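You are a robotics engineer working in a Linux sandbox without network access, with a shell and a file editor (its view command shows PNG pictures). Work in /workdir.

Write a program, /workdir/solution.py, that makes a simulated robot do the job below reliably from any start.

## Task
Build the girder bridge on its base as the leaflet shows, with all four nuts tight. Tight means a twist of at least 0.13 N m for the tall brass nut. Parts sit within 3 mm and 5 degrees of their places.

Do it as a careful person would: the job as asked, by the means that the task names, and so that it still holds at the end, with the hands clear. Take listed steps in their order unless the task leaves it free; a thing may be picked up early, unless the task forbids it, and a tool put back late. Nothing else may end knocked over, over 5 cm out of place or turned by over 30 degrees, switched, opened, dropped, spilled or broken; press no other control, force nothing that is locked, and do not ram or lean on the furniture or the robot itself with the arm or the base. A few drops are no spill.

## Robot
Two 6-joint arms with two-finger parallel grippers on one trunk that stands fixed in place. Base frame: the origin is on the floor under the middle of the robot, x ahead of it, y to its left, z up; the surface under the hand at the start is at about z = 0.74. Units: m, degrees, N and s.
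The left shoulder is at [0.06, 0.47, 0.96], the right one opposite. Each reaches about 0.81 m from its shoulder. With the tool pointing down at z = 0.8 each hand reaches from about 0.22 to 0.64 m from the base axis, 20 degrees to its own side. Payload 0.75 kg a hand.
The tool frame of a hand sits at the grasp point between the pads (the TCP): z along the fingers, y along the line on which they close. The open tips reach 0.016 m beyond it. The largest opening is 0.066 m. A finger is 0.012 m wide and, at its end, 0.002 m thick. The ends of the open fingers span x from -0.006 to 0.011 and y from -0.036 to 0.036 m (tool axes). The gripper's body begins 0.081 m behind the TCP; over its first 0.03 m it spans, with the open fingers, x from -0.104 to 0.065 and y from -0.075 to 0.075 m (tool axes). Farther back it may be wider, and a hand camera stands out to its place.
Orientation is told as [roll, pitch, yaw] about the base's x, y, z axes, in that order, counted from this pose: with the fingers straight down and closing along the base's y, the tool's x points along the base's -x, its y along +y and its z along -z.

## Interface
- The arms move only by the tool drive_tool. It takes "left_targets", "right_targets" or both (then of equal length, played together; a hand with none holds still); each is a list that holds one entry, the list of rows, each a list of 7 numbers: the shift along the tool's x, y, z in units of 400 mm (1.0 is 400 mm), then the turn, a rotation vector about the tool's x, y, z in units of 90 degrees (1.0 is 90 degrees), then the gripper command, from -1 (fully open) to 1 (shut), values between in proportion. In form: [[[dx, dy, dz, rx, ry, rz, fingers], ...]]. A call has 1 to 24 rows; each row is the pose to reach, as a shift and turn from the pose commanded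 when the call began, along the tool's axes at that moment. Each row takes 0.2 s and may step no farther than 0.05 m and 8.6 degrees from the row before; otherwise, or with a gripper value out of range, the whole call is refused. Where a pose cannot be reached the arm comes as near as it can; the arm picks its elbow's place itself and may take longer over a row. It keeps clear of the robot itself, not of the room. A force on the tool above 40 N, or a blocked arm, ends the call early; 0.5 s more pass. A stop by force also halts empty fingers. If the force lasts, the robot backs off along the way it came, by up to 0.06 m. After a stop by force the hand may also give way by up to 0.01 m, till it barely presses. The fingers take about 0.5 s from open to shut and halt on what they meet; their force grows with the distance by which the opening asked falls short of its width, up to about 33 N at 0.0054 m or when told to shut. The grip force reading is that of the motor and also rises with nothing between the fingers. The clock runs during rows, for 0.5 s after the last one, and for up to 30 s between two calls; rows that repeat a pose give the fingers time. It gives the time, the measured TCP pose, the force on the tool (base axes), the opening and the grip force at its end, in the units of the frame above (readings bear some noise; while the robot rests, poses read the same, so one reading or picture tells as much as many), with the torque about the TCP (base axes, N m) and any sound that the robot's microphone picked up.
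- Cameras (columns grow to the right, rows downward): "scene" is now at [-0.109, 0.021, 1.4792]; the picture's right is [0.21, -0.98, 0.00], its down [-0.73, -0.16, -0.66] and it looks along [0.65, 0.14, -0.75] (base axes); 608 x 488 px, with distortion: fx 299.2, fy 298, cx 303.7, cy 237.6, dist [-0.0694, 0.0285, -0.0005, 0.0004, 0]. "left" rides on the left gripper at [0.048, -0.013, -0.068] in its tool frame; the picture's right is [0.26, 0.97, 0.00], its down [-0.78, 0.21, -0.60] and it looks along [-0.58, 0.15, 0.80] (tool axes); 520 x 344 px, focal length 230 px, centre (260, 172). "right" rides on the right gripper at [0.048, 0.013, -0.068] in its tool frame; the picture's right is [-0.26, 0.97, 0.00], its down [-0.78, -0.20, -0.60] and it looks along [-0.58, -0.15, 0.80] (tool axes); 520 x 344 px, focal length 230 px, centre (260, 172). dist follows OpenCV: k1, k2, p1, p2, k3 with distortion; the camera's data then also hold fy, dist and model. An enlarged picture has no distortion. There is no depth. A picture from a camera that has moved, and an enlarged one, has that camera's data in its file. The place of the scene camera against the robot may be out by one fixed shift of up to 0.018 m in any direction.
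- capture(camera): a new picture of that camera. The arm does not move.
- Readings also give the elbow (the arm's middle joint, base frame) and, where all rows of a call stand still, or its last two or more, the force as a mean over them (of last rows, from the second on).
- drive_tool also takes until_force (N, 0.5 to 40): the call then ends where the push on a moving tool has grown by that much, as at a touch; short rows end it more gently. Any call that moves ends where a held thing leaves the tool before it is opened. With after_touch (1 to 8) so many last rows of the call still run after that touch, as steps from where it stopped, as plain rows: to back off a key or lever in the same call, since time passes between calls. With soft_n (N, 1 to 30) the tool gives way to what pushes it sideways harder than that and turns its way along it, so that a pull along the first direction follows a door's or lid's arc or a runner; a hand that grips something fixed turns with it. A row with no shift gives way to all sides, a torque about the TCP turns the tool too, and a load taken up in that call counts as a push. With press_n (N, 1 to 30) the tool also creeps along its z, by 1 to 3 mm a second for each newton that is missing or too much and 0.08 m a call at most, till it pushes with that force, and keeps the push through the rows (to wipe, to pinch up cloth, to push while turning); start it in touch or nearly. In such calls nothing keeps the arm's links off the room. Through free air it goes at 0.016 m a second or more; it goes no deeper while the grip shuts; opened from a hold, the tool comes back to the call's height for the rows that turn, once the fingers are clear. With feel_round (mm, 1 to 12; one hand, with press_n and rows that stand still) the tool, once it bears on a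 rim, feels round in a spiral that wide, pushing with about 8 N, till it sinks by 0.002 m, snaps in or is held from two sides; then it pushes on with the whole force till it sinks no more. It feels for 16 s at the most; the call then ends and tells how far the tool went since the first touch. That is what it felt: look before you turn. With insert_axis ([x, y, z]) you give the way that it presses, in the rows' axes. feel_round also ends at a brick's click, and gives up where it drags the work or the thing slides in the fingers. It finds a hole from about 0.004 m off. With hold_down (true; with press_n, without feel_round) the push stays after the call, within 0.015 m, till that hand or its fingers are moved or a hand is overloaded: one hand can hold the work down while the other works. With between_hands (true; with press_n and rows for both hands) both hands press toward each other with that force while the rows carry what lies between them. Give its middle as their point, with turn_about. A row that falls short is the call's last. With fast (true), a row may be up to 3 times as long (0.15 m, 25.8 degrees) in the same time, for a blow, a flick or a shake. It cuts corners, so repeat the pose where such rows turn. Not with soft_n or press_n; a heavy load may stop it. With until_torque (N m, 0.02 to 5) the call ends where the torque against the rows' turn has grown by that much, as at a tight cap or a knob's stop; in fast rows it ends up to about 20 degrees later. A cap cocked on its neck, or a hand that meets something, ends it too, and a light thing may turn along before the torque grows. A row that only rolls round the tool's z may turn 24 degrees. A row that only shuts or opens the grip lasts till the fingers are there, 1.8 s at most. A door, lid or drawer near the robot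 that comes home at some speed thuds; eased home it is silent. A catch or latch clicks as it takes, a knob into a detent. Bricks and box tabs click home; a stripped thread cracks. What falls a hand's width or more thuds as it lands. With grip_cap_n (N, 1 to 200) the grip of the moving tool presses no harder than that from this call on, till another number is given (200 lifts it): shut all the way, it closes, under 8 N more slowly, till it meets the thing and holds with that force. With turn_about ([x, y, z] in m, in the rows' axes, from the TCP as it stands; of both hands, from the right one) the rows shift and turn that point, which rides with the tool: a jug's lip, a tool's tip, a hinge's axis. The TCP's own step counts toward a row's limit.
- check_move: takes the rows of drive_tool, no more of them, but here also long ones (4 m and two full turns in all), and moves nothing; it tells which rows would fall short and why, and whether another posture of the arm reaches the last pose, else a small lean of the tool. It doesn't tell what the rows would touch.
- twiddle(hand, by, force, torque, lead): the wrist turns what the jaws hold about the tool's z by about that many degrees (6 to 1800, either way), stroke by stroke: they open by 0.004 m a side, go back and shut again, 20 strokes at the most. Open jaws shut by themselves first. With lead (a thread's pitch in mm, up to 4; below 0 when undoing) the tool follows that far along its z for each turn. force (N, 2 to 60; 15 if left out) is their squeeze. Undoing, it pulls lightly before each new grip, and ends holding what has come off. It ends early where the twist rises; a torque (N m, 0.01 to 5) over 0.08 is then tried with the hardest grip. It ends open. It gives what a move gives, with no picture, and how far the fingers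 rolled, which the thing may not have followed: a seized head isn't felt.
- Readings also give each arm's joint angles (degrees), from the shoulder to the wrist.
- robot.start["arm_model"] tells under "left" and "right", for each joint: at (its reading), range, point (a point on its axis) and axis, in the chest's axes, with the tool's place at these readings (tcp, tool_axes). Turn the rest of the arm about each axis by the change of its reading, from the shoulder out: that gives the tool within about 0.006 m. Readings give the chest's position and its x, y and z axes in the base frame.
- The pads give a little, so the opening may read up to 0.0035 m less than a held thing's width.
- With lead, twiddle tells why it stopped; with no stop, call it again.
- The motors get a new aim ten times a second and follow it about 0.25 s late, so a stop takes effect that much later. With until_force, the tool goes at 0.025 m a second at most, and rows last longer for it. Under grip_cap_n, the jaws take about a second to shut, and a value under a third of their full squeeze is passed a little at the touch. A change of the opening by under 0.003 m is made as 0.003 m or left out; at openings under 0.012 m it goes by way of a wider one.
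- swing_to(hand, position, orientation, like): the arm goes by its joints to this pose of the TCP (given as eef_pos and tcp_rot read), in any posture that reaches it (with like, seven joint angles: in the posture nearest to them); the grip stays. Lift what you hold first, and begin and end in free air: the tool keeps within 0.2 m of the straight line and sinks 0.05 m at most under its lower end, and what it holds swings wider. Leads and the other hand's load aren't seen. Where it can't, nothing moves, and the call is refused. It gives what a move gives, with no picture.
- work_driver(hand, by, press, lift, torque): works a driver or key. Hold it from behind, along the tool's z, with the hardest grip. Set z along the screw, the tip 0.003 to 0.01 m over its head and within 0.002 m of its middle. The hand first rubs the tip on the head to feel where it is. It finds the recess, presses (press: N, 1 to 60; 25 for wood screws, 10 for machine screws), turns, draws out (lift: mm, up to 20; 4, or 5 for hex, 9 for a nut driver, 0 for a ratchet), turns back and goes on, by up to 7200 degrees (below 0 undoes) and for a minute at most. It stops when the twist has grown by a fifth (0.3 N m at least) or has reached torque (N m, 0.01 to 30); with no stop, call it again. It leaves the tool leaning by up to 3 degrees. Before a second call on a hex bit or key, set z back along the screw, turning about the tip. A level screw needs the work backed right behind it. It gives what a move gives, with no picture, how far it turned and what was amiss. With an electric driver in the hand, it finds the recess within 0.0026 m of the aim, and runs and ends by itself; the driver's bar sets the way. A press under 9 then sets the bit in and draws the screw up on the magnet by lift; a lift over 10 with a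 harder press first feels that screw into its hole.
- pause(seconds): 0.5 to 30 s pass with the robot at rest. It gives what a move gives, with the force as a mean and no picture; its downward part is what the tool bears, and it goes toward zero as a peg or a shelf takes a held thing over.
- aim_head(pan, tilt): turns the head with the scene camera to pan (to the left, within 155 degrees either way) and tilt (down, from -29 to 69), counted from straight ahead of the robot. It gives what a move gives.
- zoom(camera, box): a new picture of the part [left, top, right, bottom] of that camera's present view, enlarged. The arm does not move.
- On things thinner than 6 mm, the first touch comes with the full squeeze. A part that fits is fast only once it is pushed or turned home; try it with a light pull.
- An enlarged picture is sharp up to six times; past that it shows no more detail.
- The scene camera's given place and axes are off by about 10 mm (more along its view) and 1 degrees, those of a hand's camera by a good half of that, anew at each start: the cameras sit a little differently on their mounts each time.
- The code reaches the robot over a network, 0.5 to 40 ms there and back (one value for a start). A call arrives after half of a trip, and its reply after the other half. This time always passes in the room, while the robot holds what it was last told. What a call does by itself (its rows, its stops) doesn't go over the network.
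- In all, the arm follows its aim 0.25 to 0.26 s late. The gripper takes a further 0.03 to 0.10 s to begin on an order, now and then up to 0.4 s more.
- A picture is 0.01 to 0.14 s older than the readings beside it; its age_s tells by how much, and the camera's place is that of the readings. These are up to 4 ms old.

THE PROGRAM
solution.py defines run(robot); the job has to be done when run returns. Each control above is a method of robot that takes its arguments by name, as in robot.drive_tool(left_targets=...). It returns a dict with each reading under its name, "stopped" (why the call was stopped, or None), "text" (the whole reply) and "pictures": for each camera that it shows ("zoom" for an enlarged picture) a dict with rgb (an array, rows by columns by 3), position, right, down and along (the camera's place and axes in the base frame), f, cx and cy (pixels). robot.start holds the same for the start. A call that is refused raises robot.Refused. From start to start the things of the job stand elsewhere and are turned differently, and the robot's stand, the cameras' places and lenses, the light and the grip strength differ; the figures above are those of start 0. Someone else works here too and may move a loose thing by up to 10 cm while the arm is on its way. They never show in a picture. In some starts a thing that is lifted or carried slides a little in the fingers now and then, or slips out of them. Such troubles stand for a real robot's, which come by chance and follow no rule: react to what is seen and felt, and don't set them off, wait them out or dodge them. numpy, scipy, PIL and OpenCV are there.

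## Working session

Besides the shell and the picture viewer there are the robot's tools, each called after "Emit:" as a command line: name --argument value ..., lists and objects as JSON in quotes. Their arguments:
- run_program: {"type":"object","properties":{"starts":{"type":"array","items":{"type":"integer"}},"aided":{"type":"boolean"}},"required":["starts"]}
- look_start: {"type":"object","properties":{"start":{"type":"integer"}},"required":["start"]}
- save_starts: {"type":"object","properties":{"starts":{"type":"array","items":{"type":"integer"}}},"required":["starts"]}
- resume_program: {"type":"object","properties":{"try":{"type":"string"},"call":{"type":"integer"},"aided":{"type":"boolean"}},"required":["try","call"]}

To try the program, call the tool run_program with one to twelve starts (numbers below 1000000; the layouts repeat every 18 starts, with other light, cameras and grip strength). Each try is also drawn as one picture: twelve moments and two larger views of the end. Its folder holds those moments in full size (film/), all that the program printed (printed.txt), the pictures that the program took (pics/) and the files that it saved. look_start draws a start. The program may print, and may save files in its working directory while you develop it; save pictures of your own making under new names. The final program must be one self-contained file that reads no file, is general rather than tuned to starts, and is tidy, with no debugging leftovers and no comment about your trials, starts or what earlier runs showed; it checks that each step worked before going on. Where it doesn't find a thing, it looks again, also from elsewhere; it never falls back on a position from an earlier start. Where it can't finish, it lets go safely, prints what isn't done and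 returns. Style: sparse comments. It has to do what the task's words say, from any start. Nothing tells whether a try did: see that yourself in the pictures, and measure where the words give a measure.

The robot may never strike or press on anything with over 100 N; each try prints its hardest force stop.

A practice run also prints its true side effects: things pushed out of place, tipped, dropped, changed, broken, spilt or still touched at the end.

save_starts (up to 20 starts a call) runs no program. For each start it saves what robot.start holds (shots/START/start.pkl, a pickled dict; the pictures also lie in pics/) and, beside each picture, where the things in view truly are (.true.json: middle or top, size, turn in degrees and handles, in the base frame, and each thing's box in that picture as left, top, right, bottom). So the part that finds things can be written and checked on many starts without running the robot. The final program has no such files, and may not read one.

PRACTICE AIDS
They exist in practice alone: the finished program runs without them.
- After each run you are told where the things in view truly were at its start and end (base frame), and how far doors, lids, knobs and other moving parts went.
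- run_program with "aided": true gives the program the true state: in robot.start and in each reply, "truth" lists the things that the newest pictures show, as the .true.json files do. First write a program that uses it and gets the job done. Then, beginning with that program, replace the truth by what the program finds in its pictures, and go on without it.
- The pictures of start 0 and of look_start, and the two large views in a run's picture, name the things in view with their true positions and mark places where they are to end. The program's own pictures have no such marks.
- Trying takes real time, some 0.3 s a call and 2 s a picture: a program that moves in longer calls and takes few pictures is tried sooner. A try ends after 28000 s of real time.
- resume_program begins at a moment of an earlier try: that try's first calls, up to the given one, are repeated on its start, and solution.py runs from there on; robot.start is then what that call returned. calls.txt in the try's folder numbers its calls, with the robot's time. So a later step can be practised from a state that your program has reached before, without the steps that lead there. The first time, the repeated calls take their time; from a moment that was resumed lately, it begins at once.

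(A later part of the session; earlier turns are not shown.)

View /workdir/v/d81.png

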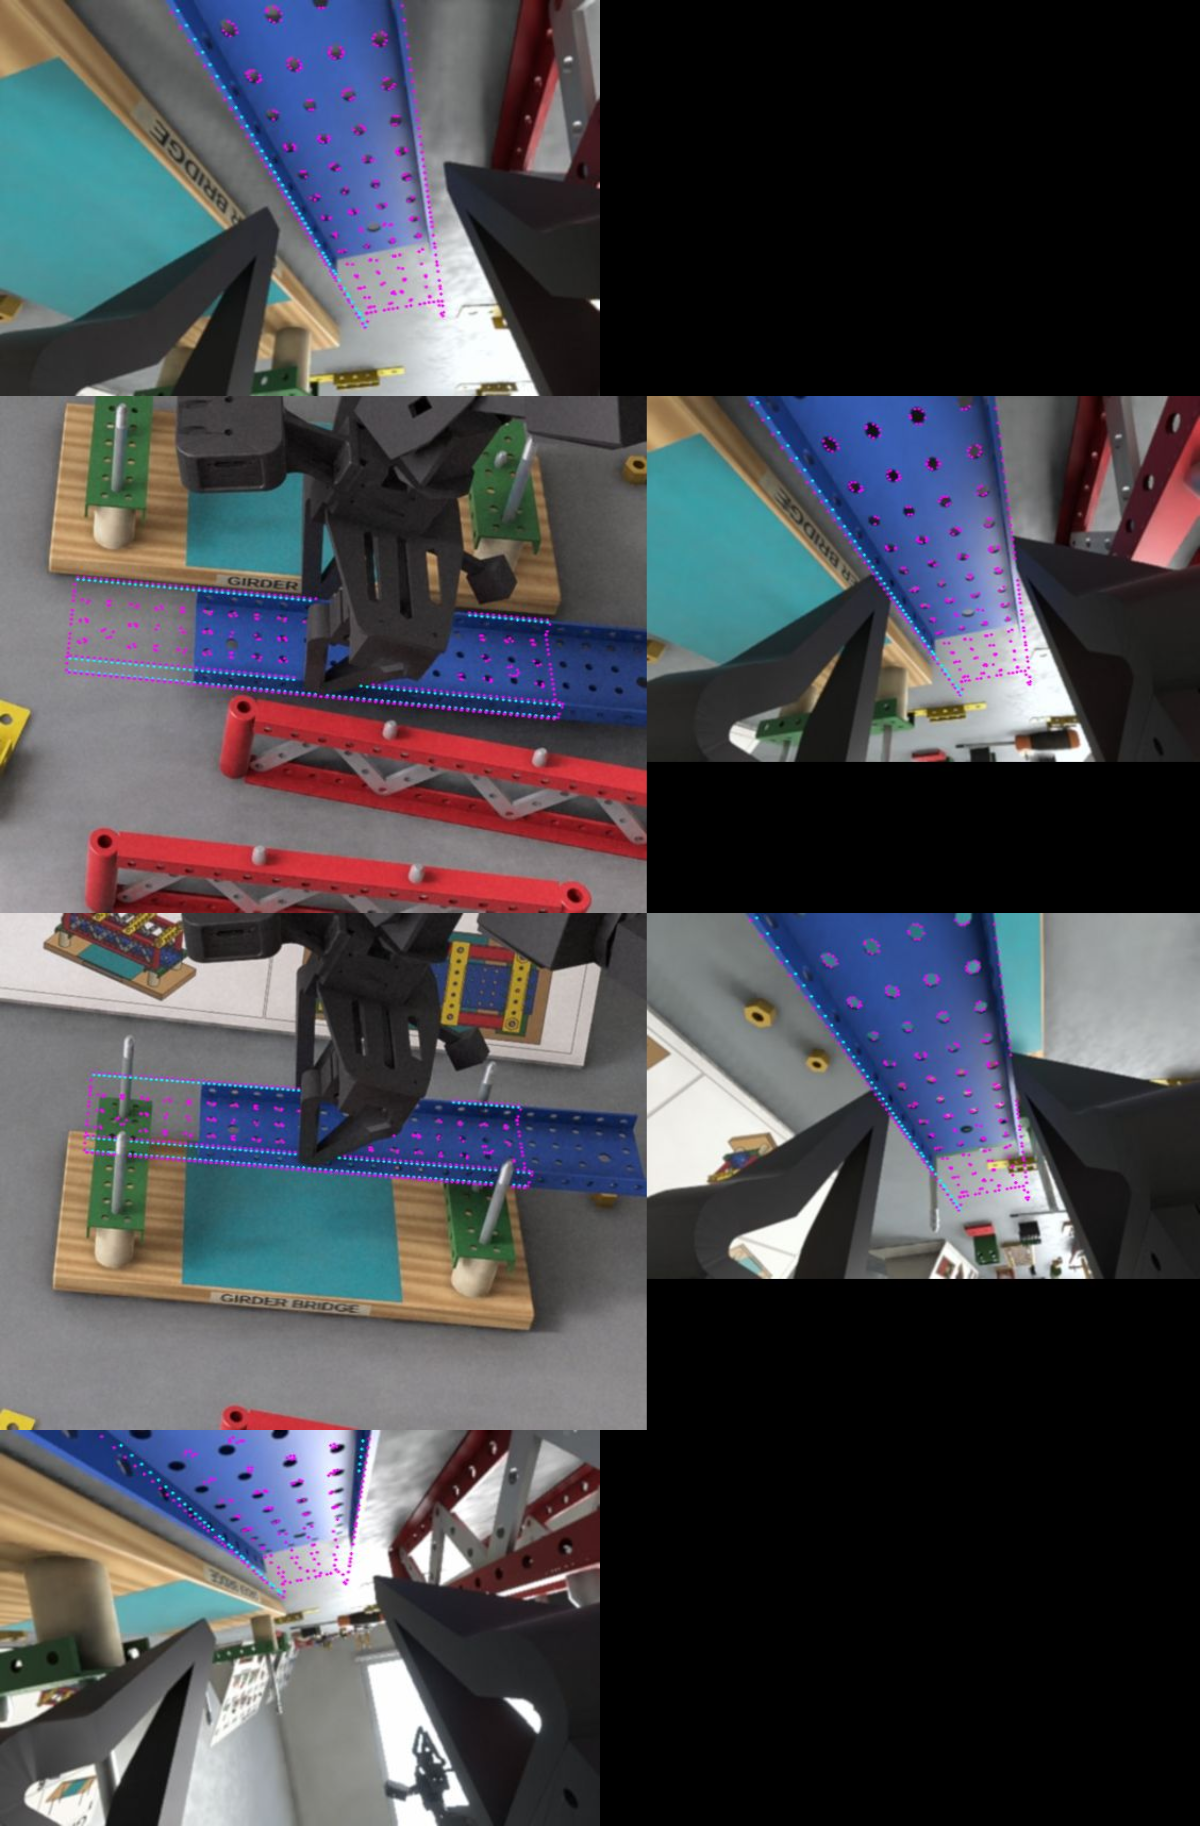

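```bash
cd /workdir; cat src/b_vision.py
```

```text
# ---------------------------------------------------------------- fitting solid models to pictures

# hue (degrees), its tolerance, least and most saturation, in white-balanced log-chroma
COLOURS = {'teal': (-154, 22, 0.22, 2.0), 'wood': (-6, 16, 0.2, 0.75), 'cream': (-12, 28, 0.085, 0.33),
           'green': (-96, 24, 0.14, 2.0), 'blue': (172, 18, 0.25, 2.0), 'red': (34, 16, 0.3, 2.0),
           'yellow': (-23, 13, 0.5, 3.0), 'brass': (-15, 14, 0.27, 1.0), 'gold': (-15, 14, 0.27, 1.5), 'grey': None}
NAMES = list(COLOURS)
GREY = NAMES.index('grey')
OPPONENT = (np.array([[1, 0, -1], [1, -2, 1]]) / np.sqrt([[2], [6]])).T.astype(np.float32)


def box(x, y, z):
    x, y = [v if np.ndim(v) else (-v / 2, v / 2) for v in (x, y)]
    return np.array([(i, j, k) for i in x for j in y for k in z], float)


def lathe(rings, at=(0, 0), n=24):
    """Vertices of a turned solid from (diameter, height) rings; n = 6 gives a hexagon by its width across flats."""
    grow = 2 / np.sqrt(3) if n == 6 else 1 + (np.pi / n) ** 2 / 4
    return np.array([(at[0] + grow * d / 2 * np.cos(t), at[1] + grow * d / 2 * np.sin(t), z)
                     for d, z in rings for t in np.arange(n) * 2 * np.pi / n])


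class Shape:
    """Convex solids (vertices in mm, colour) with holes (solid, x, y, z0, z1, diameter), cut into short edges."""

    def __init__(self, solids, holes=(), step=2.0):
        rows, planes, self.first = [], [], []
        for i, (V, _) in enumerate(solids):
            hull = ConvexHull(V)
            eq = hull.equations
            self.first.append(sum(map(len, planes)))
            planes.append(np.unique(eq.round(6), axis=0))
            for f, (tri, near) in enumerate(zip(hull.simplices, hull.neighbors)):
                for j, g in enumerate(near):
                    bend = eq[f, :3] @ eq[g, :3]
                    if g > f and bend < 0.9999:
                        a, b = V[np.delete(tri, j)]
                        n = int(np.linalg.norm(b - a) / step) + 1
                        rows += [(*(a + (b - a) * (k + 0.5) / n), *(b - a) / n, *eq[f, :3], *eq[g, :3], 0, bend < 0.8, i)
                                 for k in range(n)]
        for i, x, y, z0, z1, d in holes:
            for t in np.arange(12) * np.pi / 6:
                c, s = np.cos(t), np.sin(t)
                rows += [(x + c * d / 2, y + s * d / 2, z, -s * d / 4, c * d / 4, 0, 0, 0, way, -c, -s, 0,
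                          (z1 - z0) / d, z1 - z0 > d, i) for z, way in ((z0, -1), (z1, 1))]
        E = np.array(rows, float)
        self.at, self.along, self.n1, self.n2 = E[:, :3] * MM, E[:, 3:6] * MM, E[:, 6:9], E[:, 9:12]
        self.depth, self.crease, self.owner = E[:, 12], E[:, 13] > 0, E[:, 14].astype(int)
        self.solids = [(V * MM, NAMES.index(colour)) for V, colour in solids]
        self.colour = np.array([colour for _, colour in self.solids])[self.owner]
        self.lot = np.arange(len(E)) * 0.6180339887 % 1
        self.planes = (np.vstack(planes) * [1, 1, 1, MM]).astype(np.float32)
        self.low, self.high = self.at.min(0), self.at.max(0)
        self.middle, self.radius = (self.low + self.high) / 2, np.linalg.norm(self.high - self.low) / 2
        self.corners = box(*zip(self.low, self.high))
        rim = self.at[self.depth == 0]
        self.skin = rim[np.unique((rim / (6 * MM)).round(), axis=0, return_index=True)[1]]

    def hides(self, P, eye, margin):
        """For each point and solid: does the solid stand between the point and the eye?"""
        N, d = self.planes[:, :3].T, self.planes[:, 3] - np.float32(margin)
        a, b = P.astype(np.float32) @ N + d, eye.astype(np.float32) @ N + d
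        with np.errstate(divide='ignore', invalid='ignore'):
            t = a / (a - b)
        enter = np.maximum.reduceat(np.where(a > 0, np.where(b > 0, 2, t), 0), self.first, axis=1)
        leave = np.minimum.reduceat(np.where(b > 0, t, 1), self.first, axis=1)
        return enter < leave


def sample(image, uv):
    return cv2.remap(image, np.float32(uv), None, cv2.INTER_LINEAR, borderMode=cv2.BORDER_REPLICATE)


class Picture:
    """An undistorted picture; `told` is the camera's pose as the robot gives it, `grey` the tint of the table, `blinds` what rides with the camera."""

    def __init__(self, data, grey=None):
        self.f, self.centre = data['f'], np.array([data['cx'], data['cy']]) - 0.5
        U, _, V = np.linalg.svd(np.array([data['right'], data['down'], data['along']]).T)
        self.told = pose(U @ V, data['position'])
        self.rgb = cv2.GaussianBlur(np.asarray(data['rgb'], np.float32), (0, 0), 0.7)
        self.size = np.array(self.rgb.shape[1::-1])
        tint = np.log(self.rgb + 8) @ OPPONENT
        if grey is None:
            pale = tint[::3, ::3][self.rgb[::3, ::3].mean(2) > 55]
            grey = np.zeros(2)
            for width in (0.25, 0.1, 0.05):
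                near = pale[np.linalg.norm(pale - grey, axis=1) < width]
                grey = np.median(near, 0) if len(near) > 50 else grey
        self.grey = grey
        tint -= np.float32(grey)
        self.hue, self.sat = np.degrees(np.arctan2(tint[..., 1], tint[..., 0])), np.hypot(tint[..., 0], tint[..., 1])
        self.maps, self.blinds, self.glare = {}, [], max(160, 1.3 * np.median(self.rgb[::5, ::5]))

    def likeness(self, colour):
        if colour not in self.maps:
            if colour == GREY:
                m = np.clip((0.22 - self.sat) / 0.1, 0, 1)
            else:
                hue, tolerance, least, most = COLOURS[NAMES[colour]]
                right_hue = 1 / (1 + np.square(np.square(((self.hue - hue + 180) % 360 - 180) / tolerance)))
                m = right_hue * np.clip((self.sat / least - 0.6) / 0.8, 0, 1) * np.clip((1.2 - self.sat / most) / 0.4, 0, 1)
                washed_out = self.likeness(GREY) if NAMES[colour] == 'cream' else 0.45 * np.maximum(right_hue, self.likeness(GREY))
                m = np.maximum(m, np.clip((self.rgb.max(2) - 241) / 10, 0, 1) * washed_out)
            self.maps[colour] = m.astype(np.float32)
        return self.maps[colour]

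    def project(self, P):
        return self.f * P[..., :2] / np.maximum(P[..., 2:], 0.01) + self.centre

    def ground(self, cam, uv, height):
        """Where the rays through these pixels meet a level plane."""
        ray = np.concatenate([(np.asarray(uv) - self.centre) / self.f, np.ones(np.shape(uv)[:-1] + (1,))], -1) @ cam[:3, :3].T
        return cam[:3, 3] + ray * (height - cam[2, 3]) / np.minimum(ray[..., 2:], -0.05)

    def edges(self, uv, normal, colour, outline, reach):
        """The three likeliest edges along each normal: offsets (px) and scores."""
        grid = uv[:, None] + np.arange(-reach - 4, reach + 5)[:, None] * normal[:, None]
        side = normal[:, None, ::-1] * [1.3, -1.3]
        rgb = sum(sample(self.rgb, grid + k * side) for k in (-1, 0, 1)) / 3
        d = rgb[:, 2:] - rgb[:, :-2]
        slope = np.sqrt(d.mean(2) ** 2 + 2 * ((d @ OPPONENT) ** 2).sum(2))
        like = np.zeros(grid.shape[:2], np.float32)
        for c in np.unique(colour):
            like[colour == c] = sample(self.likeness(c), grid[colour == c])
        g, before, after = slope[:, 3:-3], slope[:, 2:-4], slope[:, 4:-2]
        inner, outer = np.maximum(like[:, 2:-6], like[:, 1:-7]), np.minimum(like[:, 6:-2], like[:, 7:-1])
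        strength = g / (g + 0.12 * rgb[:, 4:-4].mean(2) + 2)
        score = strength * inner * np.where((outline & (colour != GREY))[:, None], 1 - 0.8 * outer, 0.5)
        score *= (g >= before) & (g > after) & (strength > 0.2)
        best = np.argsort(-score, 1)[:, :3]
        g, before, after, score = (np.take_along_axis(v, best, 1) for v in (g, before, after, score))
        return best - reach + np.clip((after - before) / (2 * (2 * g - before - after) + 1e-6), -0.5, 0.5), score


def stitch(tiles):
    """One picture from enlargements of the same view."""
    f = tiles[0]['f']
    spans = np.array([(np.array([(0, 0), t['rgb'].shape[1::-1]]) - [t['cx'], t['cy']]) * f / t['f'] for t in tiles])
    low = spans[:, 0].min(0)
    size = tuple(np.ceil(spans[:, 1].max(0) - low).astype(int))
    total = np.zeros(size[::-1] + (4,), np.float32)
    for tile, span in zip(tiles, spans):
        k = f / tile['f']
        weight = np.outer(*[np.minimum(np.arange(n) + 1, n - np.arange(n)).clip(0, 20) for n in tile['rgb'].shape[:2]])[..., None]
        total += cv2.warpAffine(np.float32(np.dstack([tile['rgb'] * weight, weight])), np.c_[k * np.eye(2), span[0] - low + (k - 1) / 2], size)
    return dict(tiles[0], rgb=total[..., :3] / np.maximum(total[..., 3:], 1e-6), cx=-low[0], cy=-low[1])


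def chain(poses, links):
    T = np.eye(4)
    for link in links:
        T = T @ (poses[link] if isinstance(link, str) else link)
    return T


def visible(pic, cam, shape, T, screens, holes=True, spacing=5.0):
    """Edge samples of a shape that the camera should see: index, pixel, outward normal, whether on the outline."""
    M = inv(cam) @ T
    eye = inv(M)[:3, 3]
    v = eye - shape.at
    far = np.linalg.norm(v, axis=1)
    a, b = (shape.n1 * v).sum(1) / far, (shape.n2 * v).sum(1) / far
    outline = (a * b < 0) & ((a > 0) | (-a * b >= shape.depth * (1 - a * a)))
    i = np.flatnonzero(outline | (shape.crease & (a > 0.15) & (b > 0.15)) if holes else outline & (shape.depth == 0))
    P = apply(M, shape.at[i])
    uv = pic.project(P)
    t = pic.project(P + 0.01 * shape.along[i] @ M[:3, :3].T) - uv
    keep = (P[:, 2] > 0.02) & np.all((uv > 4) & (uv < pic.size - 5), 1) & (shape.lot[i] * spacing < 100 * np.linalg.norm(t, axis=1))
    i, P, uv, t = i[keep], P[keep], uv[keep], t[keep]
    hidden = shape.hides(shape.at[i], eye, -0.1 * MM)
    hidden[np.arange(len(i)), shape.owner[i]] = False
    keep = ~hidden.any(1)
    X = apply(T, shape.at[i])
    sight = X - cam[:3, 3]
    sight /= np.linalg.norm(sight, axis=1, keepdims=True)
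    for other, To, margin in screens:
        if To is not T:
            c = apply(To, other.middle) - cam[:3, 3]
            k = np.flatnonzero(keep & (c @ c - (sight @ c) ** 2 < (other.radius + 0.01) ** 2))
            if len(k):
                back = inv(To)
                keep[k] = ~other.hides(apply(back, X[k]), apply(back, cam[:3, 3]), margin).any(1)
    i, P, uv, t = i[keep], P[keep], uv[keep], t[keep]
    normal = t[:, ::-1] * [1, -1] / np.linalg.norm(t, axis=1, keepdims=True)
    out = pic.project(P + 1e-4 * (shape.n1[i] + shape.n2[i]) @ M[:3, :3].T) - uv
    return i, uv, normal * np.where((out * normal).sum(1) < 0, -1, 1)[:, None], outline[i]


Fit = namedtuple('Fit', 'poses spread share merit')


def fit(views, bodies, screens, poses, free, search):
    """Moves the free poses till the bodies' edges lie on the pictures' edges.

    A chain is a list of poses and of names in `poses`. views: (picture, chain); bodies: {name: (shape, chain)};
    screens: (shape, chain, margin), which only hide; free: {name: its prior's sigmas or covariance}; search: radii (mm), coarse to fine.
    Gives the poses, their covariances, the share of the outline that was found for each body and for all (None), and the net count of edges found.
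    """
    start, poses = poses, dict(poses)
    slot = {name: slice(6 * k, 6 * k + 6) for k, name in enumerate(free)}
    free = {name: spread if spread.ndim == 2 else np.diag(spread ** 2) for name, spread in free.items()}
    prior = np.linalg.inv(block_diag(*free.values()))
    for radius in search:
        placed = {name: chain(poses, links) for name, (_, links) in bodies.items()}
        blinds = [(shape, chain(poses, links), margin) for shape, links, margin in screens]
        blinds += [(bodies[name][0], T, -0.1 * MM) for name, T in placed.items()]
        blocks = []
        for pic, mount in views:
            cam = chain(poses, mount)
            own = [(shape, cam @ T, margin) for shape, T, margin in pic.blinds]
            for n, (name, (shape, links)) in enumerate(bodies.items()):
                i, uv, normal, outline = visible(pic, cam, shape, placed[name], blinds + own, radius < 3.5)
                if len(i) < 3:
                    continue
                X = apply(placed[name], shape.at[i])
                P = apply(inv(cam), X)
                reach = int(np.clip(pic.f * radius * MM / np.median(P[:, 2]), 3, 60))
                found, score = pic.edges(uv, normal, shape.colour[i], outline, reach)
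                pull = np.c_[normal, -(normal * P[:, :2]).sum(1) / P[:, 2]] * (pic.f / P[:, 2:]) @ cam[:3, :3].T
                J = np.zeros((len(i), len(prior)))
                for sign, path in ((1, links), (-1, mount)):
                    for k, link in enumerate(path):
                        if isinstance(link, str) and link in slot:
                            W = chain(poses, path[:k + 1])
                            J[:, slot[link]] += sign * np.c_[pull @ W[:3, :3], np.cross(X - W[:3, 3], pull) @ W[:3, :3]]
                coloured = outline & (shape.colour[i] != GREY) & (shape.depth[i] < 1)
                telling = coloured if coloured.sum() > 12 else outline
                glare = sample(pic.rgb, (uv - 3 * normal)[None])[0].min(1) > pic.glare
                blocks.append((J, found, score, np.full(len(i), reach), np.full(len(i), 1 / (1 + len(i) / 60)), np.where(telling, n, -1), glare))
        if not blocks:
            return Fit(poses, free, dict.fromkeys([None, *bodies], 0.0), 0.0)
        J, found, score, reach, share, owner, glare = (np.concatenate(v) for v in zip(*blocks))
        drift = np.concatenate([offset(inv(start[name]) @ poses[name]) for name in free])
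        step = np.zeros(len(prior))
        for shrink in (0.6, 0.6, 0.45, 0.35, 0.25, 0.2, 0.15, 0.15):
            width = np.maximum(reach * shrink, 0.7)[:, None]
            w = score * np.exp(-0.5 * ((found - (J @ step)[:, None]) / width) ** 2)
            w /= w.sum(1, keepdims=True) + 0.15
            w *= share[:, None] / (0.7 * width) ** 2
            H = (J.T * w.sum(1)) @ J + prior
            step = np.linalg.solve(H, J.T @ (w * found).sum(1) - prior @ drift)
        for name in free:
            poses[name] = poses[name] @ nudge(step[slot[name]])
    hit = ((np.abs(found - (J @ step)[:, None]) < np.maximum(1.5, 0.35 * reach)[:, None]) & (score > 0.05)).any(1)
    C = np.linalg.inv(H)
    counted = {None: owner >= 0, **{name: owner == n for n, name in enumerate(bodies)}}
    due = np.where(glare & ~hit, 0.4, 1)
    return Fit(poses, {name: C[slot[name], slot[name]] for name in free},
               {name: hit[k].sum() / max(due[k].sum(), 12) for name, k in counted.items()}, hit.sum() - 0.5 * (~hit).sum())


def paint(pic, cam, bodies, scale=1.0, whole=False):
    """Colour labels (-1 for none) of (shape, pose) bodies as the camera would see them, and the label image's corner."""
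    solids = sorted(((apply(T, V), colour) for shape, T in bodies for V, colour in shape.solids), key=lambda s: s[0][:, 2].max())
    back = inv(cam)
    outlines = [((pic.project(apply(back, V)) + 0.5) * scale - 0.5, colour) for V, colour in solids if apply(back, V)[:, 2].min() > 0.005]
    corner, size = np.zeros(2, int), np.round(pic.size * scale).astype(int)
    if not whole and outlines:
        uv = np.vstack([uv for uv, _ in outlines]).clip(-size, 2 * size)
        corner = np.floor(uv.min(0)).astype(int) - 5
        size = np.ceil(uv.max(0)).astype(int) + 6 - corner
    labels = np.full(size[::-1], -1, np.int16)
    for uv, colour in outlines:
        cv2.fillConvexPoly(labels, cv2.convexHull(np.int32((uv - corner).clip(-3e4, 3e4) * 16)), colour, cv2.LINE_8, 4)
    return labels, corner


def match(pic, cam, bodies, guesses, known, slack):
    """Slides the bodies' silhouette about each guessed pose, by up to `slack`; gives the best score and pose.

    `known` marks the pixels that other things are known to cover.
    """
    middle = apply(guesses[0] @ bodies[0][1], bodies[0][0].middle)
    per_metre = pic.f / max(apply(inv(cam), middle)[2], 0.03)
    scale = min(1.0, 40 / (per_metre * bodies[0][0].radius), 1000 / per_metre)
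    pad = int(slack * per_metre * scale) + 1
    span = int(1.6 * bodies[0][0].radius * per_metre * scale) + pad + 8
    origin = ((pic.project(apply(inv(cam), middle)) + 0.5) * scale).astype(int) - span
    warp = np.c_[scale * np.eye(2), (scale - 1) / 2 - origin]
    covered = cv2.warpAffine(known, warp, (2 * span, 2 * span), borderValue=1).astype(np.float32)
    colours = {colour for shape, _ in bodies for _, colour in shape.solids} - {GREY}
    like = {c: cv2.warpAffine(pic.likeness(c), warp, (2 * span, 2 * span)) * (1 - covered) for c in colours | {GREY}}
    strange = np.maximum(1 - covered - like[GREY], sum(like[c] for c in colours))
    best = (-1.0, guesses[0])
    for T in guesses:
        labels, corner = paint(pic, cam, [(shape, T @ at) for shape, at in bodies], scale)
        inside = (labels >= 0) & (labels != GREY)
        ring = cv2.dilate(np.uint8(inside), np.ones((11, 11))) > cv2.dilate(np.uint8(labels >= 0), np.ones((3, 3)))
        u, v = corner - origin - pad
        window = np.s_[v:v + labels.shape[0] + 2 * pad, u:u + labels.shape[1] + 2 * pad]
        if min(u, v) < 0 or max(window[0].stop, window[1].stop) > 2 * span or not inside.any():
            continue

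        def total(image, template):
            return cv2.matchTemplate(image[window], np.float32(template), cv2.TM_CCORR)

        score = sum(total(like[c], labels == c) for c in colours) / (inside.sum() - 0.75 * total(covered, inside))
        score -= 0.7 * total(strange, ring) / ring.sum()
        _, top, _, at = cv2.minMaxLoc(score)
        if top > best[0]:
            here = apply(T @ bodies[0][1], bodies[0][0].middle)
            there = pic.ground(cam, pic.project(apply(inv(cam), here)) + (np.array(at) - pad) / scale, here[2])
            best = (top, pose(p=there - here) @ T)
    return best


def fill(shape, votes, origin, cell):
    """Poses, best first, at which a shape takes in the most votes of a grid of cubes; found by climbing from random ones."""
    dice = np.random.default_rng(0)
    solids = [V for V, colour in shape.solids if colour != GREY]
    areas = np.array([ConvexHull(V).area for V in solids])
    points = np.vstack([dice.dirichlet([2 / len(V)] * len(V), int(n)) @ V for V, n in zip(solids, 120 * areas / areas.sum())]) - shape.middle

    def worth(T, field):
        return ndimage.map_coordinates(field, np.moveaxis((apply(T, points) - origin) / cell, -1, 0), order=0, cval=-1).mean(-1)

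    odds = np.exp(8 * np.float64(votes.ravel()))
    anchors = origin + cell * np.transpose(np.unravel_index(dice.choice(votes.size, 6000, p=odds / odds.sum()), votes.shape))
    R = Rot.from_quat(dice.normal(size=(6000, 4))).as_matrix()
    T = pose(R, anchors - (R @ dice.choice(points, 6000)[..., None])[..., 0])
    for scale, count in ((0.25, 200), (0.12, 120), (0.06, 80), (0.03, 60)):
        field = ndimage.gaussian_filter(votes, 6 * scale)
        T = T[np.argsort(-worth(T, field))[:count]]
        for _ in range(12):
            steps = dice.normal(size=(count, 10, 6)) * scale * np.repeat((0.3 * shape.radius, 1), 3) * np.linspace(0, 1, 10)[:, None]
            tries = T[:, None] @ nudge(steps.reshape(-1, 6)).reshape(count, 10, 4, 4)
            T = tries[np.arange(count), worth(tries, field).argmax(1)]
    return T[np.argsort(-worth(T, votes))] @ pose(p=-shape.middle)
```

```bash
cd /workdir; cat src/d_room.py
```

```text
# ---------------------------------------------------------------- what stands on the table

AREA = np.array([[0.16, -0.76], [0.92, 0.68]])
CELL, LAYERS = 4 * MM, np.arange(0, 0.3, 8 * MM)
ON_TABLE = sigma((10, 10, 0.7), (0.2, 0.2, 8))


class Part:
    """A part at a pose in the room. `seat` is its pose on the base once it is seated; `near` a seat that it may have fallen into.

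    A `hidden` part is one that the head's camera does not find; a `perched` one does not rest on a level surface;
    a `vague` one has turned up in a new place and wants a closer look.
    """

    def __init__(self, kind, at, near=None, seat=None, perched=False, vague=False):
        self.kind, self.at, self.seat, self.near, self.perched, self.vague = kind, at, seat, near, perched, vague
        self.snug = self.tight = self.hidden = False
        self.tightenings = 0

    def middle(self):
        return apply(self.at, self.kind.shape.middle)

    def clearance(self):
        """How far a nut on its rod has still to go down."""
        return self.seat[2, 3] - self.kind.seats[0][2, 3]

    def gap(self, points):
        return self.kind.distance(apply(inv(self.at), points)).min()


class Room:
    def __init__(self):
        self.base, self.parts, self.phantoms = None, [], []
        self.clutter = self.floor = self.safe = self.decoys = None

    def set_base(self, at):
        self.base.at = at
        for part in self.seated():
            part.at = at @ part.seat

    def seated(self):
        return [part for part in self.parts if part.seat is not None]

    def loose(self, kind=None):
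        return [part for part in self.parts if part.seat is None and kind in (None, part.kind)]

    def forget(self, part):
        if part in self.loose():
            self.parts.remove(part)
            self.phantoms.append(part)

    def things(self, but=()):
        return [thing for thing in [self.base] + self.parts if thing not in but]

    def cells(self, balls):
        index = np.rint((balls[..., :3] - np.r_[AREA[0], TABLE]) / [CELL, CELL, LAYERS[1]]).astype(int)
        return tuple(np.moveaxis(index.clip(0, np.array(self.clutter.shape) - 1), -1, 0))

    def clutter_gap(self, balls):
        return self.clutter[self.cells(balls)] - balls[..., 3]

    def floor_gap(self, balls):
        return self.floor[self.cells(balls)[:2]]

    def gap(self, balls, but=(), limit=0.03, clutter=True):
        """For each set of balls (x, y, z, radius): the least distance, up to `limit`, to the things and the clutter."""
        P, radius = np.float32(balls[..., :3].reshape(-1, 3)), np.float32(balls[..., 3].ravel())
        gap = np.minimum(self.clutter_gap(balls).ravel(), limit) if clutter else np.full(len(P), limit)
        low = np.flatnonzero(P[:, 2] - radius < TABLE + 0.12 + limit)
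        if len(low):
            reach = radius[low].max() + limit
            span = P[low].min(0) - reach, P[low].max(0) + reach
            for thing in self.things(but):
                corners = apply(thing.at, thing.kind.shape.corners)
                first, last = corners.min(0), corners.max(0)
                if np.all(first < span[1]) and np.all(last > span[0]):
                    near = low[np.all((P[low] > first - reach) & (P[low] < last + reach), 1)]
                    gap[near] = np.minimum(gap[near], thing.kind.distance(apply(np.float32(inv(thing.at)), P[near])) - radius[near])
        return gap.reshape(balls.shape[:-1]).min(-1)

    def labels(self, pic, cam, but=()):
        bodies = [(thing.kind.shape, thing.at) for thing in self.things(but) if thing] + [(shape, cam @ T) for shape, T, _ in pic.blinds]
        return paint(pic, cam, bodies, whole=True)[0]

    def covered(self, pic, cam, but=()):
        """The pixels that known things cover."""
        return np.uint8(self.labels(pic, cam, but) >= 0)

    def evidence(self, pic, cam, kind):
        """For each pixel, from -1 to 1: whether it shows a part of this kind that the room does not list."""
        like, labels = pic.likeness(kind.colour), self.labels(pic, cam)
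        alike = np.isin(labels, [colour for colour in np.unique(labels[labels >= 0]) if like[labels == colour].mean() > 0.25])
        return np.where(cv2.dilate(np.uint8(alike), np.ones((7, 7))), 0.3 * like, np.where(labels >= 0, 1.3 * like - 0.3, 2 * like - 1))

    def refuted(self, part):
        """How often a part was looked for in vain at this place."""
        return sum(other.kind is part.kind and np.linalg.norm(other.middle() - part.middle()) < 0.008 for other in self.phantoms)

    def screens(self, but=()):
        return [(thing.kind.shape, [thing.at], 0.5 * MM) for thing in self.things(but) if thing]

    def support(self, xy):
        """The height of the surface under a point."""
        local = apply(inv(self.base.at), np.r_[xy[:2], TABLE])
        return TABLE + TOP * MM * np.all(np.abs(local[:2]) < BASE.shape.high[:2])

    def find_base(self, pic, cam):
        """Places the base, with what is built on it, by the scene picture; gives the camera's corrected pose."""
        built = [(BASE.shape, np.eye(4))] + [(part.kind.shape, part.seat) for part in self.seated()]
        but = [self.base] + self.seated()
        if self.base:
            centres = [self.base.at[:3, 3] + (x, y, 0) for x in (-0.08, 0, 0.08) for y in (-0.08, 0, 0.08)]
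        else:
            _, _, stats, middles = cv2.connectedComponentsWithStats(np.uint8(pic.likeness(NAMES.index('teal')) > 0.5))
            centres = [pic.ground(cam, middles[1 + k], TABLE + TOP * MM) for k in np.argsort(-stats[1:, 4])[:3]]
        yaws = heading(self.base.at) + np.arange(-60, 61, 4) * DEG if self.base else np.arange(-180, 0, 4) * DEG
        known = self.covered(pic, cam, but)
        tries = sorted((match(pic, cam, built, flat(x, y, TABLE, yaws), known, 0.045) for x, y, _ in centres), key=lambda t: -t[0])
        guesses = [at for score, at in tries[:2] if score > 0.25] + ([self.base.at] if self.base else [])
        bodies = {n: (shape, ['base', seat]) for n, (shape, seat) in enumerate(built)}
        free = {'base': sigma((20, 20, 0.01), (0.01, 0.01, 5)), 'camera': sigma(0.01, 0.01) if self.base else sigma((8, 8, 15), 1)}
        fits = [fit([(pic, ['camera'])], bodies, self.screens(but), {'base': at, 'camera': cam}, free, (12, 8, 6, 4, 3, 2, 2)) for at in guesses]
        best = max(fits, key=lambda f: f.merit, default=None)
        if best is None or max(best.share[None], best.share[0] - 0.1) < 0.5:
            raise Trouble('the base is not to be seen')
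        self.base = self.base or Part(BASE, np.eye(4))
        self.set_base(flat(*best.poses['base'][:2, 3], TABLE, heading(best.poses['base'])))
        return best.poses['camera']

    def compare(self, pic, cam, part):
        return fit([(pic, [cam])], {0: (part.kind.shape, ['shift', part.at])}, self.screens([part]),
                   {'shift': np.eye(4)}, {'shift': sigma((3, 3, 0.7), 0.001)}, (5, 3, 2, 1.5))

    def unmoved(self, pic, cam, part):
        """Whether the picture shows a loose part where it is thought to be."""
        poses, _, seen, _ = self.compare(pic, cam, part)
        log('  unmoved', part.kind.name, seen[0], poses['shift'][:3, 3] * 1e3) if seen[0] < 0.85 else 0  #DEV
        return seen[0] > 0.78 and np.linalg.norm(poses['shift'][:3, 3]) < 5 * MM

    def doubt_seated(self, pic, cam):
        """Marks for a closer look the larger parts that the picture should show in their seats, and does not."""
        for part in self.seated():
            found = part.kind not in (PIER, NUT) and self.compare(pic, cam, part)
            log('  seated', part.kind.name, found.share[0], found.merit) if found and found.share[0] < 0.6 else 0  #DEV
            if found and found.share[0] < 0.2 and found.merit < -25:
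                part.seat, part.near, part.hidden = None, part.seat, True

    def find_on_pins(self, pic, cam, kind, seat):
        """Adds the part, if any, that has fallen into a seat or hangs on its pins."""
        spread = sigma((1, 1, 4), (2, 2, 0.01 if kind.round else 15 if kind is NUT else 1))
        fits = [fit([(pic, [cam])], {0: (kind.seated_shape, ['part'])}, self.screens(), {'part': self.base.at @ seat @ up(height)},
                    {'part': spread}, (5, 3, 2, 1.5)) for height in np.arange(0, kind.tips - seat[2, 3] + 4 * MM, 6 * MM)]
        best = max(fits, key=lambda f: f.merit)
        log(' on pins', kind.name, best.share[0], best.merit, offset(inv(self.base.at @ seat) @ best.poses['part']))  #DEV
        part = Part(kind, best.poses['part'], seat, perched=True)
        aside = np.linalg.norm((inv(self.base.at @ seat) @ part.at)[:2, 3])
        if best.share[0] > 0.7 + 0.15 * self.refuted(part) and aside < max(4 * MM, 0.08 * kind.shape.radius):
            self.parts.append(part)

    def find_parts(self, pic, cam, kind, count, fallen=False):
        """Adds up to `count` loose parts of a kind that the picture shows and the room does not list yet."""
        tried, found = {}, []
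        while len(found) < count:
            known = self.covered(pic, cam)
            mask = np.uint8(pic.likeness(kind.colour) > 0.5) & (1 - cv2.dilate(known, np.ones((3, 3))))
            _, _, stats, middles = cv2.connectedComponentsWithStats(cv2.morphologyEx(mask, cv2.MORPH_CLOSE, np.ones((3, 3))))
            blobs = {tuple(stat): middle for stat, middle in zip(stats[1:], middles[1:]) if stat[4] >= 20}
            for stat in blobs.keys() - tried.keys():
                offers = [self.try_blob(pic, cam, kind, rest, blobs[stat], stat[4], known) for rest in kind.rests[:None if fallen else 1]]
                most = max(1, *(merit for _, _, merit in offers))
                tried[stat] = max(offers, key=lambda offer: offer[0] + offer[2] / most)[:2]
            score, part = max((tried[stat] for stat in blobs), key=lambda offer: offer[0], default=(0, None))
            if score < 1.25:
                break
            log(' found', kind.name, score, part.at[:3, 3] * 1e3, part.at[2, 2]) if fallen else 0  #DEV
            part.vague = fallen
            found.append(part)
            self.parts.append(part)
            tried = {stat: offer for stat, offer in tried.items() if offer[0] < 0.5}
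        return found

    def try_blob(self, pic, cam, kind, rest, middle, area, known):
        """How well a patch of colour passes for a part that rests in this way; that part; and its count of edges."""
        shape, upright = kind.shape, rest[2, 2] > 0.9
        x, y, _ = pic.ground(cam, middle, TABLE + apply(rest, shape.middle)[2])
        if np.hypot(*(self.base.at[:2, 3] - (x, y))) > 0.62 or not np.all((AREA[0] < (x, y)) & ((x, y) < AREA[1])):
            return 0, None, 0
        step = 2 * np.pi if kind.round and upright else min(15 * DEG, 5 * MM / shape.radius)
        guesses = flat(x, y, self.support((x, y)), np.arange(0, 2 * np.pi / (len(kind.turns) if upright else 1), step))
        if not 0.2 < area / max((paint(pic, cam, [(shape, guesses[0] @ rest)])[0] == kind.colour).sum(), 1) < 4:
            return 0, None, 0
        score, at = match(pic, cam, [(shape, rest)], guesses, known, 0.006 + 0.4 * shape.radius)
        if score < 0.35:
            return 0, None, 0
        poses, _, seen, merit = fit([(pic, [cam])], {0: (shape, ['part', rest])}, self.screens(), {'part': at}, {'part': ON_TABLE}, (5, 3, 2, 1.5))
        x, y, _ = poses['part'][:3, 3]
        part = Part(kind, flat(x, y, self.support((x, y)), heading(poses['part'])) @ rest)
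        core = apply(part.at, kind.blocks[0, :3] + np.outer((-0.8, 0, 0.8), kind.blocks[0, 3:6] * (1, 0, 0)))
        if self.gap(np.c_[core, np.zeros(3)], clutter=False) < MM:
            return 0, None, 0
        return score + seen[0] - 0.12 * (1 - rest[2, 2]) - 0.3 * self.refuted(part), part, merit

    def note_decoys(self, pic, cam):
        """Marks where other things have the parts' colours."""
        self.decoys = {kind.name: cv2.dilate(np.uint8(self.evidence(pic, cam, kind) > 0.35), np.ones((9, 9))) > 0 for kind in KIT}

    def find_trace(self, pic, cam, kind):
        """Adds a part, at a rough guess, where a new patch of its colour shows."""
        mask = cv2.morphologyEx(np.uint8((self.evidence(pic, cam, kind) > 0.5) & ~self.decoys[kind.name]), cv2.MORPH_OPEN, np.ones((3, 3)))
        _, _, stats, middles = cv2.connectedComponentsWithStats(cv2.morphologyEx(mask, cv2.MORPH_CLOSE, np.ones((15, 15))))
        for k in 1 + np.argsort(-stats[1:, 4])[:3]:
            spot = pic.ground(cam, middles[k], TABLE + 0.05)
            spot = spot if self.support(spot) > TABLE else pic.ground(cam, middles[k], TABLE + 0.02)
            part = Part(kind, pose(p=spot - kind.shape.middle), perched=True, vague=True)
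            if stats[k, 4] > 2000 * kind.shape.radius and np.all((AREA[0] < spot[:2]) & (spot[:2] < AREA[1])) and not self.refuted(part):
                log(' trace', kind.name, spot * 1e3, stats[k, 4])  #DEV
                return self.parts.append(part)

    def find_anyhow(self, pictures, guess):
        """The part that pictures from several sides show near a guessed one, however it lies; or None."""
        kind, shape = guess.kind, guess.kind.shape
        half, cell = shape.radius + 0.05, (shape.radius + 0.05) / 55
        origin = np.r_[guess.middle()[:2] - half, TABLE - 2 * MM]
        grid = np.float32(origin + cell * np.moveaxis(np.indices((110, 110, int((0.12 + shape.radius / 2) / cell))), 0, -1)).reshape(110 * 110, -1, 3)
        votes = sum(cv2.remap(np.float32(self.evidence(pic, pic.cam, kind)), np.float32(pic.project(apply(np.float32(inv(pic.cam)), grid))), None,
                              cv2.INTER_LINEAR) for pic in pictures).reshape(110, 110, -1) / len(pictures)
        seeds, middle = [], pose(p=shape.middle)
        for at in fill(shape, votes, origin, cell):
            if len(seeds) < 4 and all(abs(at[:3, 0] @ T[:3, 0]) < 0.97 or np.linalg.norm(apply(at - T, shape.middle)) > 0.012 for T in seeds):
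                seeds.append(at)
        rolls = middle @ pose(spin(0, np.arange(0, 360, 45 * len(kind.ends) ** 2) * DEG)) @ inv(middle)
        views = [(pic, [pic.cam, str(n)]) for n, pic in enumerate(pictures)]

        def refit(at, search):
            return fit(views, {0: (shape, ['part', inv(middle)])}, self.screens(), {'part': at, **{links[1]: np.eye(4) for _, links in views}},
                       {'part': sigma(8, 20), **{links[1]: sigma(0.7, 0.1) for _, links in views}}, search)

        upright = flat(*guess.middle()[:2], self.support(guess.middle()), np.array([0, 20, 40] * (kind is NUT)) * DEG)
        fits = [refit(at @ middle, (7, 5, 4, 3, 2)) for at in [guess.at, *upright] + [at @ roll for at in seeds for roll in rolls]]
        best = max((refit(f.poses['part'], (4, 3, 2, 1, 0.6)) for f in sorted(fits, key=lambda f: -f.merit)[:5]), key=lambda f: f.merit)
        log(' anyhow', kind.name, best.share[0], best.merit, np.sort([int(f.merit) for f in fits])[::-1][:8], best.poses['part'][:3, 3] * 1e3, np.round(best.poses['part'][2, :3], 2).tolist())  #DEV
        return self.settled(kind, best.poses['part'] @ inv(middle)) if best.share[0] > 0.6 else None

    def settled(self, kind, at):
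        """A part at this pose, laid level if it rests on the table or the base."""
        ways = (at @ np.array(kind.ends)[:, None] @ kind.turns).reshape(-1, 4, 4)
        for rest in kind.rests:
            ground = ways @ inv(rest)
            level = flat(*ground[:, :2, 3].T, self.support(apply(at, kind.shape.middle)), heading(ground)) @ rest
            off = np.linalg.norm(apply(level - ways, kind.shape.skin), axis=2).max(1)
            if off.min() < 3 * MM:
                return Part(kind, level[off.argmin()])
        return Part(kind, ways[ways[:, 2, 2].argmax()], perched=True)

    def refine(self, pic, cam):
        """Corrects the scene camera by all that stands upright on the table."""
        things = dict(enumerate([self.base] + self.loose()))
        free = {n: sigma((20, 20, 0.01), (0.01, 0.01, 5)) for n in map(str, things)}
        poses = {str(n): thing.at for n, thing in things.items()}
        bodies = {n: (thing.kind.shape, [str(n)]) for n, thing in things.items()}
        poses = fit([(pic, ['camera'])], bodies, [], dict(poses, camera=cam), dict(free, camera=sigma((6, 6, 15), 1)), (2, 2, 2)).poses
        for n, thing in things.items():
            thing.at = poses[str(n)]
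        return poses['camera']

    def map_clutter(self, pic, cam):
        """Bounds, by their silhouettes, the things on the table that are no part of the job."""
        light = np.log(cv2.GaussianBlur(pic.rgb.mean(2), (0, 0), 1.0) + 15)
        rough = np.hypot(cv2.Sobel(light, -1, 1, 0), cv2.Sobel(light, -1, 0, 1)) / 8 * pic.f / 1000
        covered = self.covered(pic, cam)
        known, around = (cv2.dilate(covered, np.ones((n, n))) > 0 for n in (15, 41))
        light -= np.median(light[around & ~known])
        busy = np.uint8((rough > 0.04) | (cv2.blur(pic.sat, (3, 3)) > 0.2) | (light < -0.6))
        count, regions = cv2.connectedComponents(1 - cv2.dilate(busy, np.ones((3, 3))), connectivity=4)
        border = np.bincount(regions[around], minlength=count)
        plain = (border > 100) & (np.abs(np.bincount(regions[around], light[around], count)) < 0.2 * border)
        table = plain[regions] & (regions > 0)
        for thing in self.parts:
            outline = pic.project(apply(inv(cam) @ thing.at, thing.kind.shape.corners))
            known |= cv2.fillConvexPoly(np.zeros_like(busy), cv2.convexHull(np.int32(outline)), 1) > 0
        foreign = cv2.morphologyEx(np.uint8(~table & ~known), cv2.MORPH_OPEN, np.ones((7, 7)))
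        X, Y = np.meshgrid(*[np.arange(a, b, CELL) for a, b in AREA.T], indexing='ij')

        def seen(mask, height, back=0):
            uv = pic.project(apply(inv(cam), np.dstack([X + back * CELL, Y, np.full_like(X, TABLE + height)])))
            return cv2.remap(np.uint8(mask), np.float32(uv), None, cv2.INTER_NEAREST, borderMode=cv2.BORDER_REPLICATE) > 0

        top = cv2.fillConvexPoly(np.zeros(X.shape, np.uint8), cv2.convexHull(cv2.findNonZero(np.uint8(seen(table, 0)))), 1) > 0
        # only the leaflets behind the base are tall, and they lean back; past the table's end, the wall would pass for one
        tall = (X > self.base.at[0, 3] + 0.09) & (Y > self.base.at[1, 3] - 0.3)
        columns, solid = top, np.zeros(X.shape + LAYERS.shape, bool)
        for k, height in enumerate(LAYERS):
            back = int(max(height - 0.02, 0) * 0.47 / CELL)
            columns = columns & seen(foreign, height, back) & (tall | (height < 0.05))
            solid[back:, :, k] = columns[:len(X) - back]
        solid[..., 0] = solid[..., 1]
        self.clutter = np.float32(ndimage.distance_transform_edt(~solid, sampling=(CELL, CELL, LAYERS[1])))
        self.floor = np.float32(ndimage.distance_transform_edt(top & ~seen(foreign, 0), sampling=CELL))
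        if self.safe is None:  # whatever lies between things that stand on the table is table
            self.safe = ConvexHull(np.vstack([apply(thing.at, thing.kind.shape.corners * (0.9, 1, 1))[:, :2] for thing in self.things()])).equations
```

```bash
cd /workdir; cat off.py; cat dev.py | head -80; for k in deck truss girder tie; do echo $k; cat runs/04[57]*/log.txt | grep "locate $k" | awk '{print $6}' | sort -n | awk '{a[NR]=$1} END{print NR, a[1],a[2],a[3],a[4],a[5],a[6],a[int(NR*0.1)],a[int(NR*0.5)]}'; done
```

```text
from dev import *
S['draw']=0
bridge.log=lambda *a: print(*map(fmt,a))
class R:
    Refused=KeyError
def ck(run,call):
    r=Proxy.__new__(Proxy); r.__dict__.update(r=None,Refused=KeyError); return load(r,run,call)
"""Dev harness: logging, overlays, checkpoints."""
import os,sys,pickle,time,json,builtins,traceback
import numpy as np,cv2
import bridge
from bridge import *
np.set_printoptions(precision=1,suppress=True,linewidth=200)
S=dict(calls=0,clock=0,pics=0,n=0,t0=time.process_time())
def fmt(a):
    if isinstance(a,np.ndarray) and a.shape==(6,): return str(a*np.r_[[1e3]*3,[1/DEG]*3]) if np.abs(a[:3]).max()<0.1 else str(a)
    if isinstance(a,(float,np.floating)): return f'{a:.2f}'
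    if isinstance(a,tuple): return '('+' '.join(f'{v:.4f}' for v in a)+')'
    return str(a)
def log(*a):
    with open('log.txt','a') as f: print(f"[{S['calls']} {S['clock']:.0f}s o{S['n']}]",*map(fmt,a),file=f)
def describe(m):
    k=m.part.kind; g=k.grips[m.grip]
    return f"MOVE {k.name} {m.arm.name[0]} lean {k.leans[m.grip]:.0f} pad {apply(g,PAD)*1e3} c {m.cost:.1f}={m.pick.cost:.1f}+{m.put.cost:.1f} drop {m.put.drop*1e3:.0f} {m.pick.at[:2,3]*1e3}->{m.put.at[:3,3]*1e3} {'SEAT' if m.seat is not None else ''}"
bridge.log=log; bridge.describe=describe
class Proxy:
    def __init__(s,r): s.r=r; s.start=r.start; s.Refused=r.Refused
    def __getattr__(s,n):
        f=getattr(s.r,n)
        def g(**k):
            r=f(**k); S['calls']+=1; S['clock']=r.get('clock',S['clock']); S['last']=r
            if n in('zoom','capture'):
                for k,p in r['pictures'].items():
                    os.makedirs('p',exist_ok=True); p['src']=os.path.abspath(f"p/{S['calls']}.png"); cv2.imwrite(p['src'],np.asarray(p['rgb'])[...,::-1],[16,1])
            extra=[l for l in r['text'].split('\n') if l and not l.startswith(('clock','left_','right_','chest','head pan','left joints','right joints'))]
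            if n not in('zoom','capture') and (r.get('stopped') or extra): log('!!',n,r.get('stopped'),extra)
            return r
        return g
def overlay(views,bodies,screens,poses):
    ims=[]
    for pic,mount in views:
        cam=chain(poses,mount); im=np.clip(pic.rgb,0,255).astype(np.uint8)[...,::-1].copy()
        pl={n:chain(poses,l) for n,(s,l) in bodies.items()}
        bl=[(s,chain(poses,l),m) for s,l,m in screens]+[(bodies[n][0],T,-1e-4) for n,T in pl.items()]
        for n,(s,l) in bodies.items():
            i,uv,nn,o=visible(pic,cam,s,pl[n],bl,spacing=5)
            for (u,v),oo in zip(uv,o): cv2.circle(im,(int(u*16),int(v*16)),12,(255,0,255) if oo else (255,255,0),-1,cv2.LINE_AA,4)
        ims.append(im)
    h=max(i.shape[0] for i in ims); return np.hstack([np.pad(i,((0,h-i.shape[0]),(0,0),(0,0))) for i in ims])
_fit=bridge.fit
def fit(views,bodies,screens,poses,free,search):
    r=_fit(views,bodies,screens,poses,free,search)
    if views[0][0].size[0]<700 and 'camera' not in free and S.get('draw',1):
        os.makedirs('o',exist_ok=True); S['n']+=1; cv2.imwrite(f"o/{S['n']}.jpg",overlay(views,bodies,screens,r[0]),[1,80])
        with open(f"o/{S['n']}.pkl",'wb') as f: F(f).dump((views,bodies,screens,poses,free,search))
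    return r
bridge.fit=fit
_init=Picture.__init__
def init(s,data,grey=None): _init(s,data,grey); s.src=data.get('src'); s.data={k:v for k,v in data.items() if k!='rgb'}
Picture.__init__=init
class F(pickle.Pickler):
    def persistent_id(s,o):
        if isinstance(o,Picture): return ('pic',o.src,o.grey,o.data,{k:getattr(o,k) for k in ('cam','tool','q','blinds') if hasattr(o,k)})
        if isinstance(o,Kind): return ('kind',o.name)
        if isinstance(o,Shape):
            for k in KINDS.values():
                if k.shape is o: return ('shape',k.name)
def loadfit(f):
    from PIL import Image
    class U(pickle.Unpickler):
        def persistent_load(s,p):
            if p[0]=='pic':
                pic=Picture(dict(p[3],rgb=np.array(Image.open(p[1]).convert('RGB'))),p[2]); pic.__dict__.update(p[4]); return pic
            return KINDS[p[1]] if p[0]=='kind' else KINDS[p[1]].shape
    return U(open(f,'rb')).load()
KINDS={k.name:k for k in KIT+(BASE,)}
class P(pickle.Pickler):
    def persistent_id(s,o): return 'robot' if isinstance(o,Proxy) else o.name if isinstance(o,Kind) else None
def save(job,tag=''):
    os.makedirs('ck',exist_ok=True); import gzip
    with gzip.open(f"ck/{S['calls']}.pkl",'wb',1) as f: P(f).dump(job)
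    if not os.path.exists('ck/start.pkl'): pickle.dump(job.robot.start,open('ck/start.pkl','wb'))
    log('CHECKPOINT',tag,'cpu',time.process_time()-S['t0'])
def load(robot,run,call):
    import gzip
    class U(pickle.Unpickler):
        def persistent_load(s,p): return robot if p=='robot' else KINDS[p]
deck
86 0.46 0.82 0.84 0.85 0.87 0.87 0.88 0.97
truss
125 0.79 0.83 0.84 0.86 0.86 0.86 0.90 0.95
girder
168 0.07 0.54 0.65 0.72 0.73 0.73 0.79 0.96
tie
306 0.00 0.68 0.73 0.76 0.76 0.78 0.90 0.98
```

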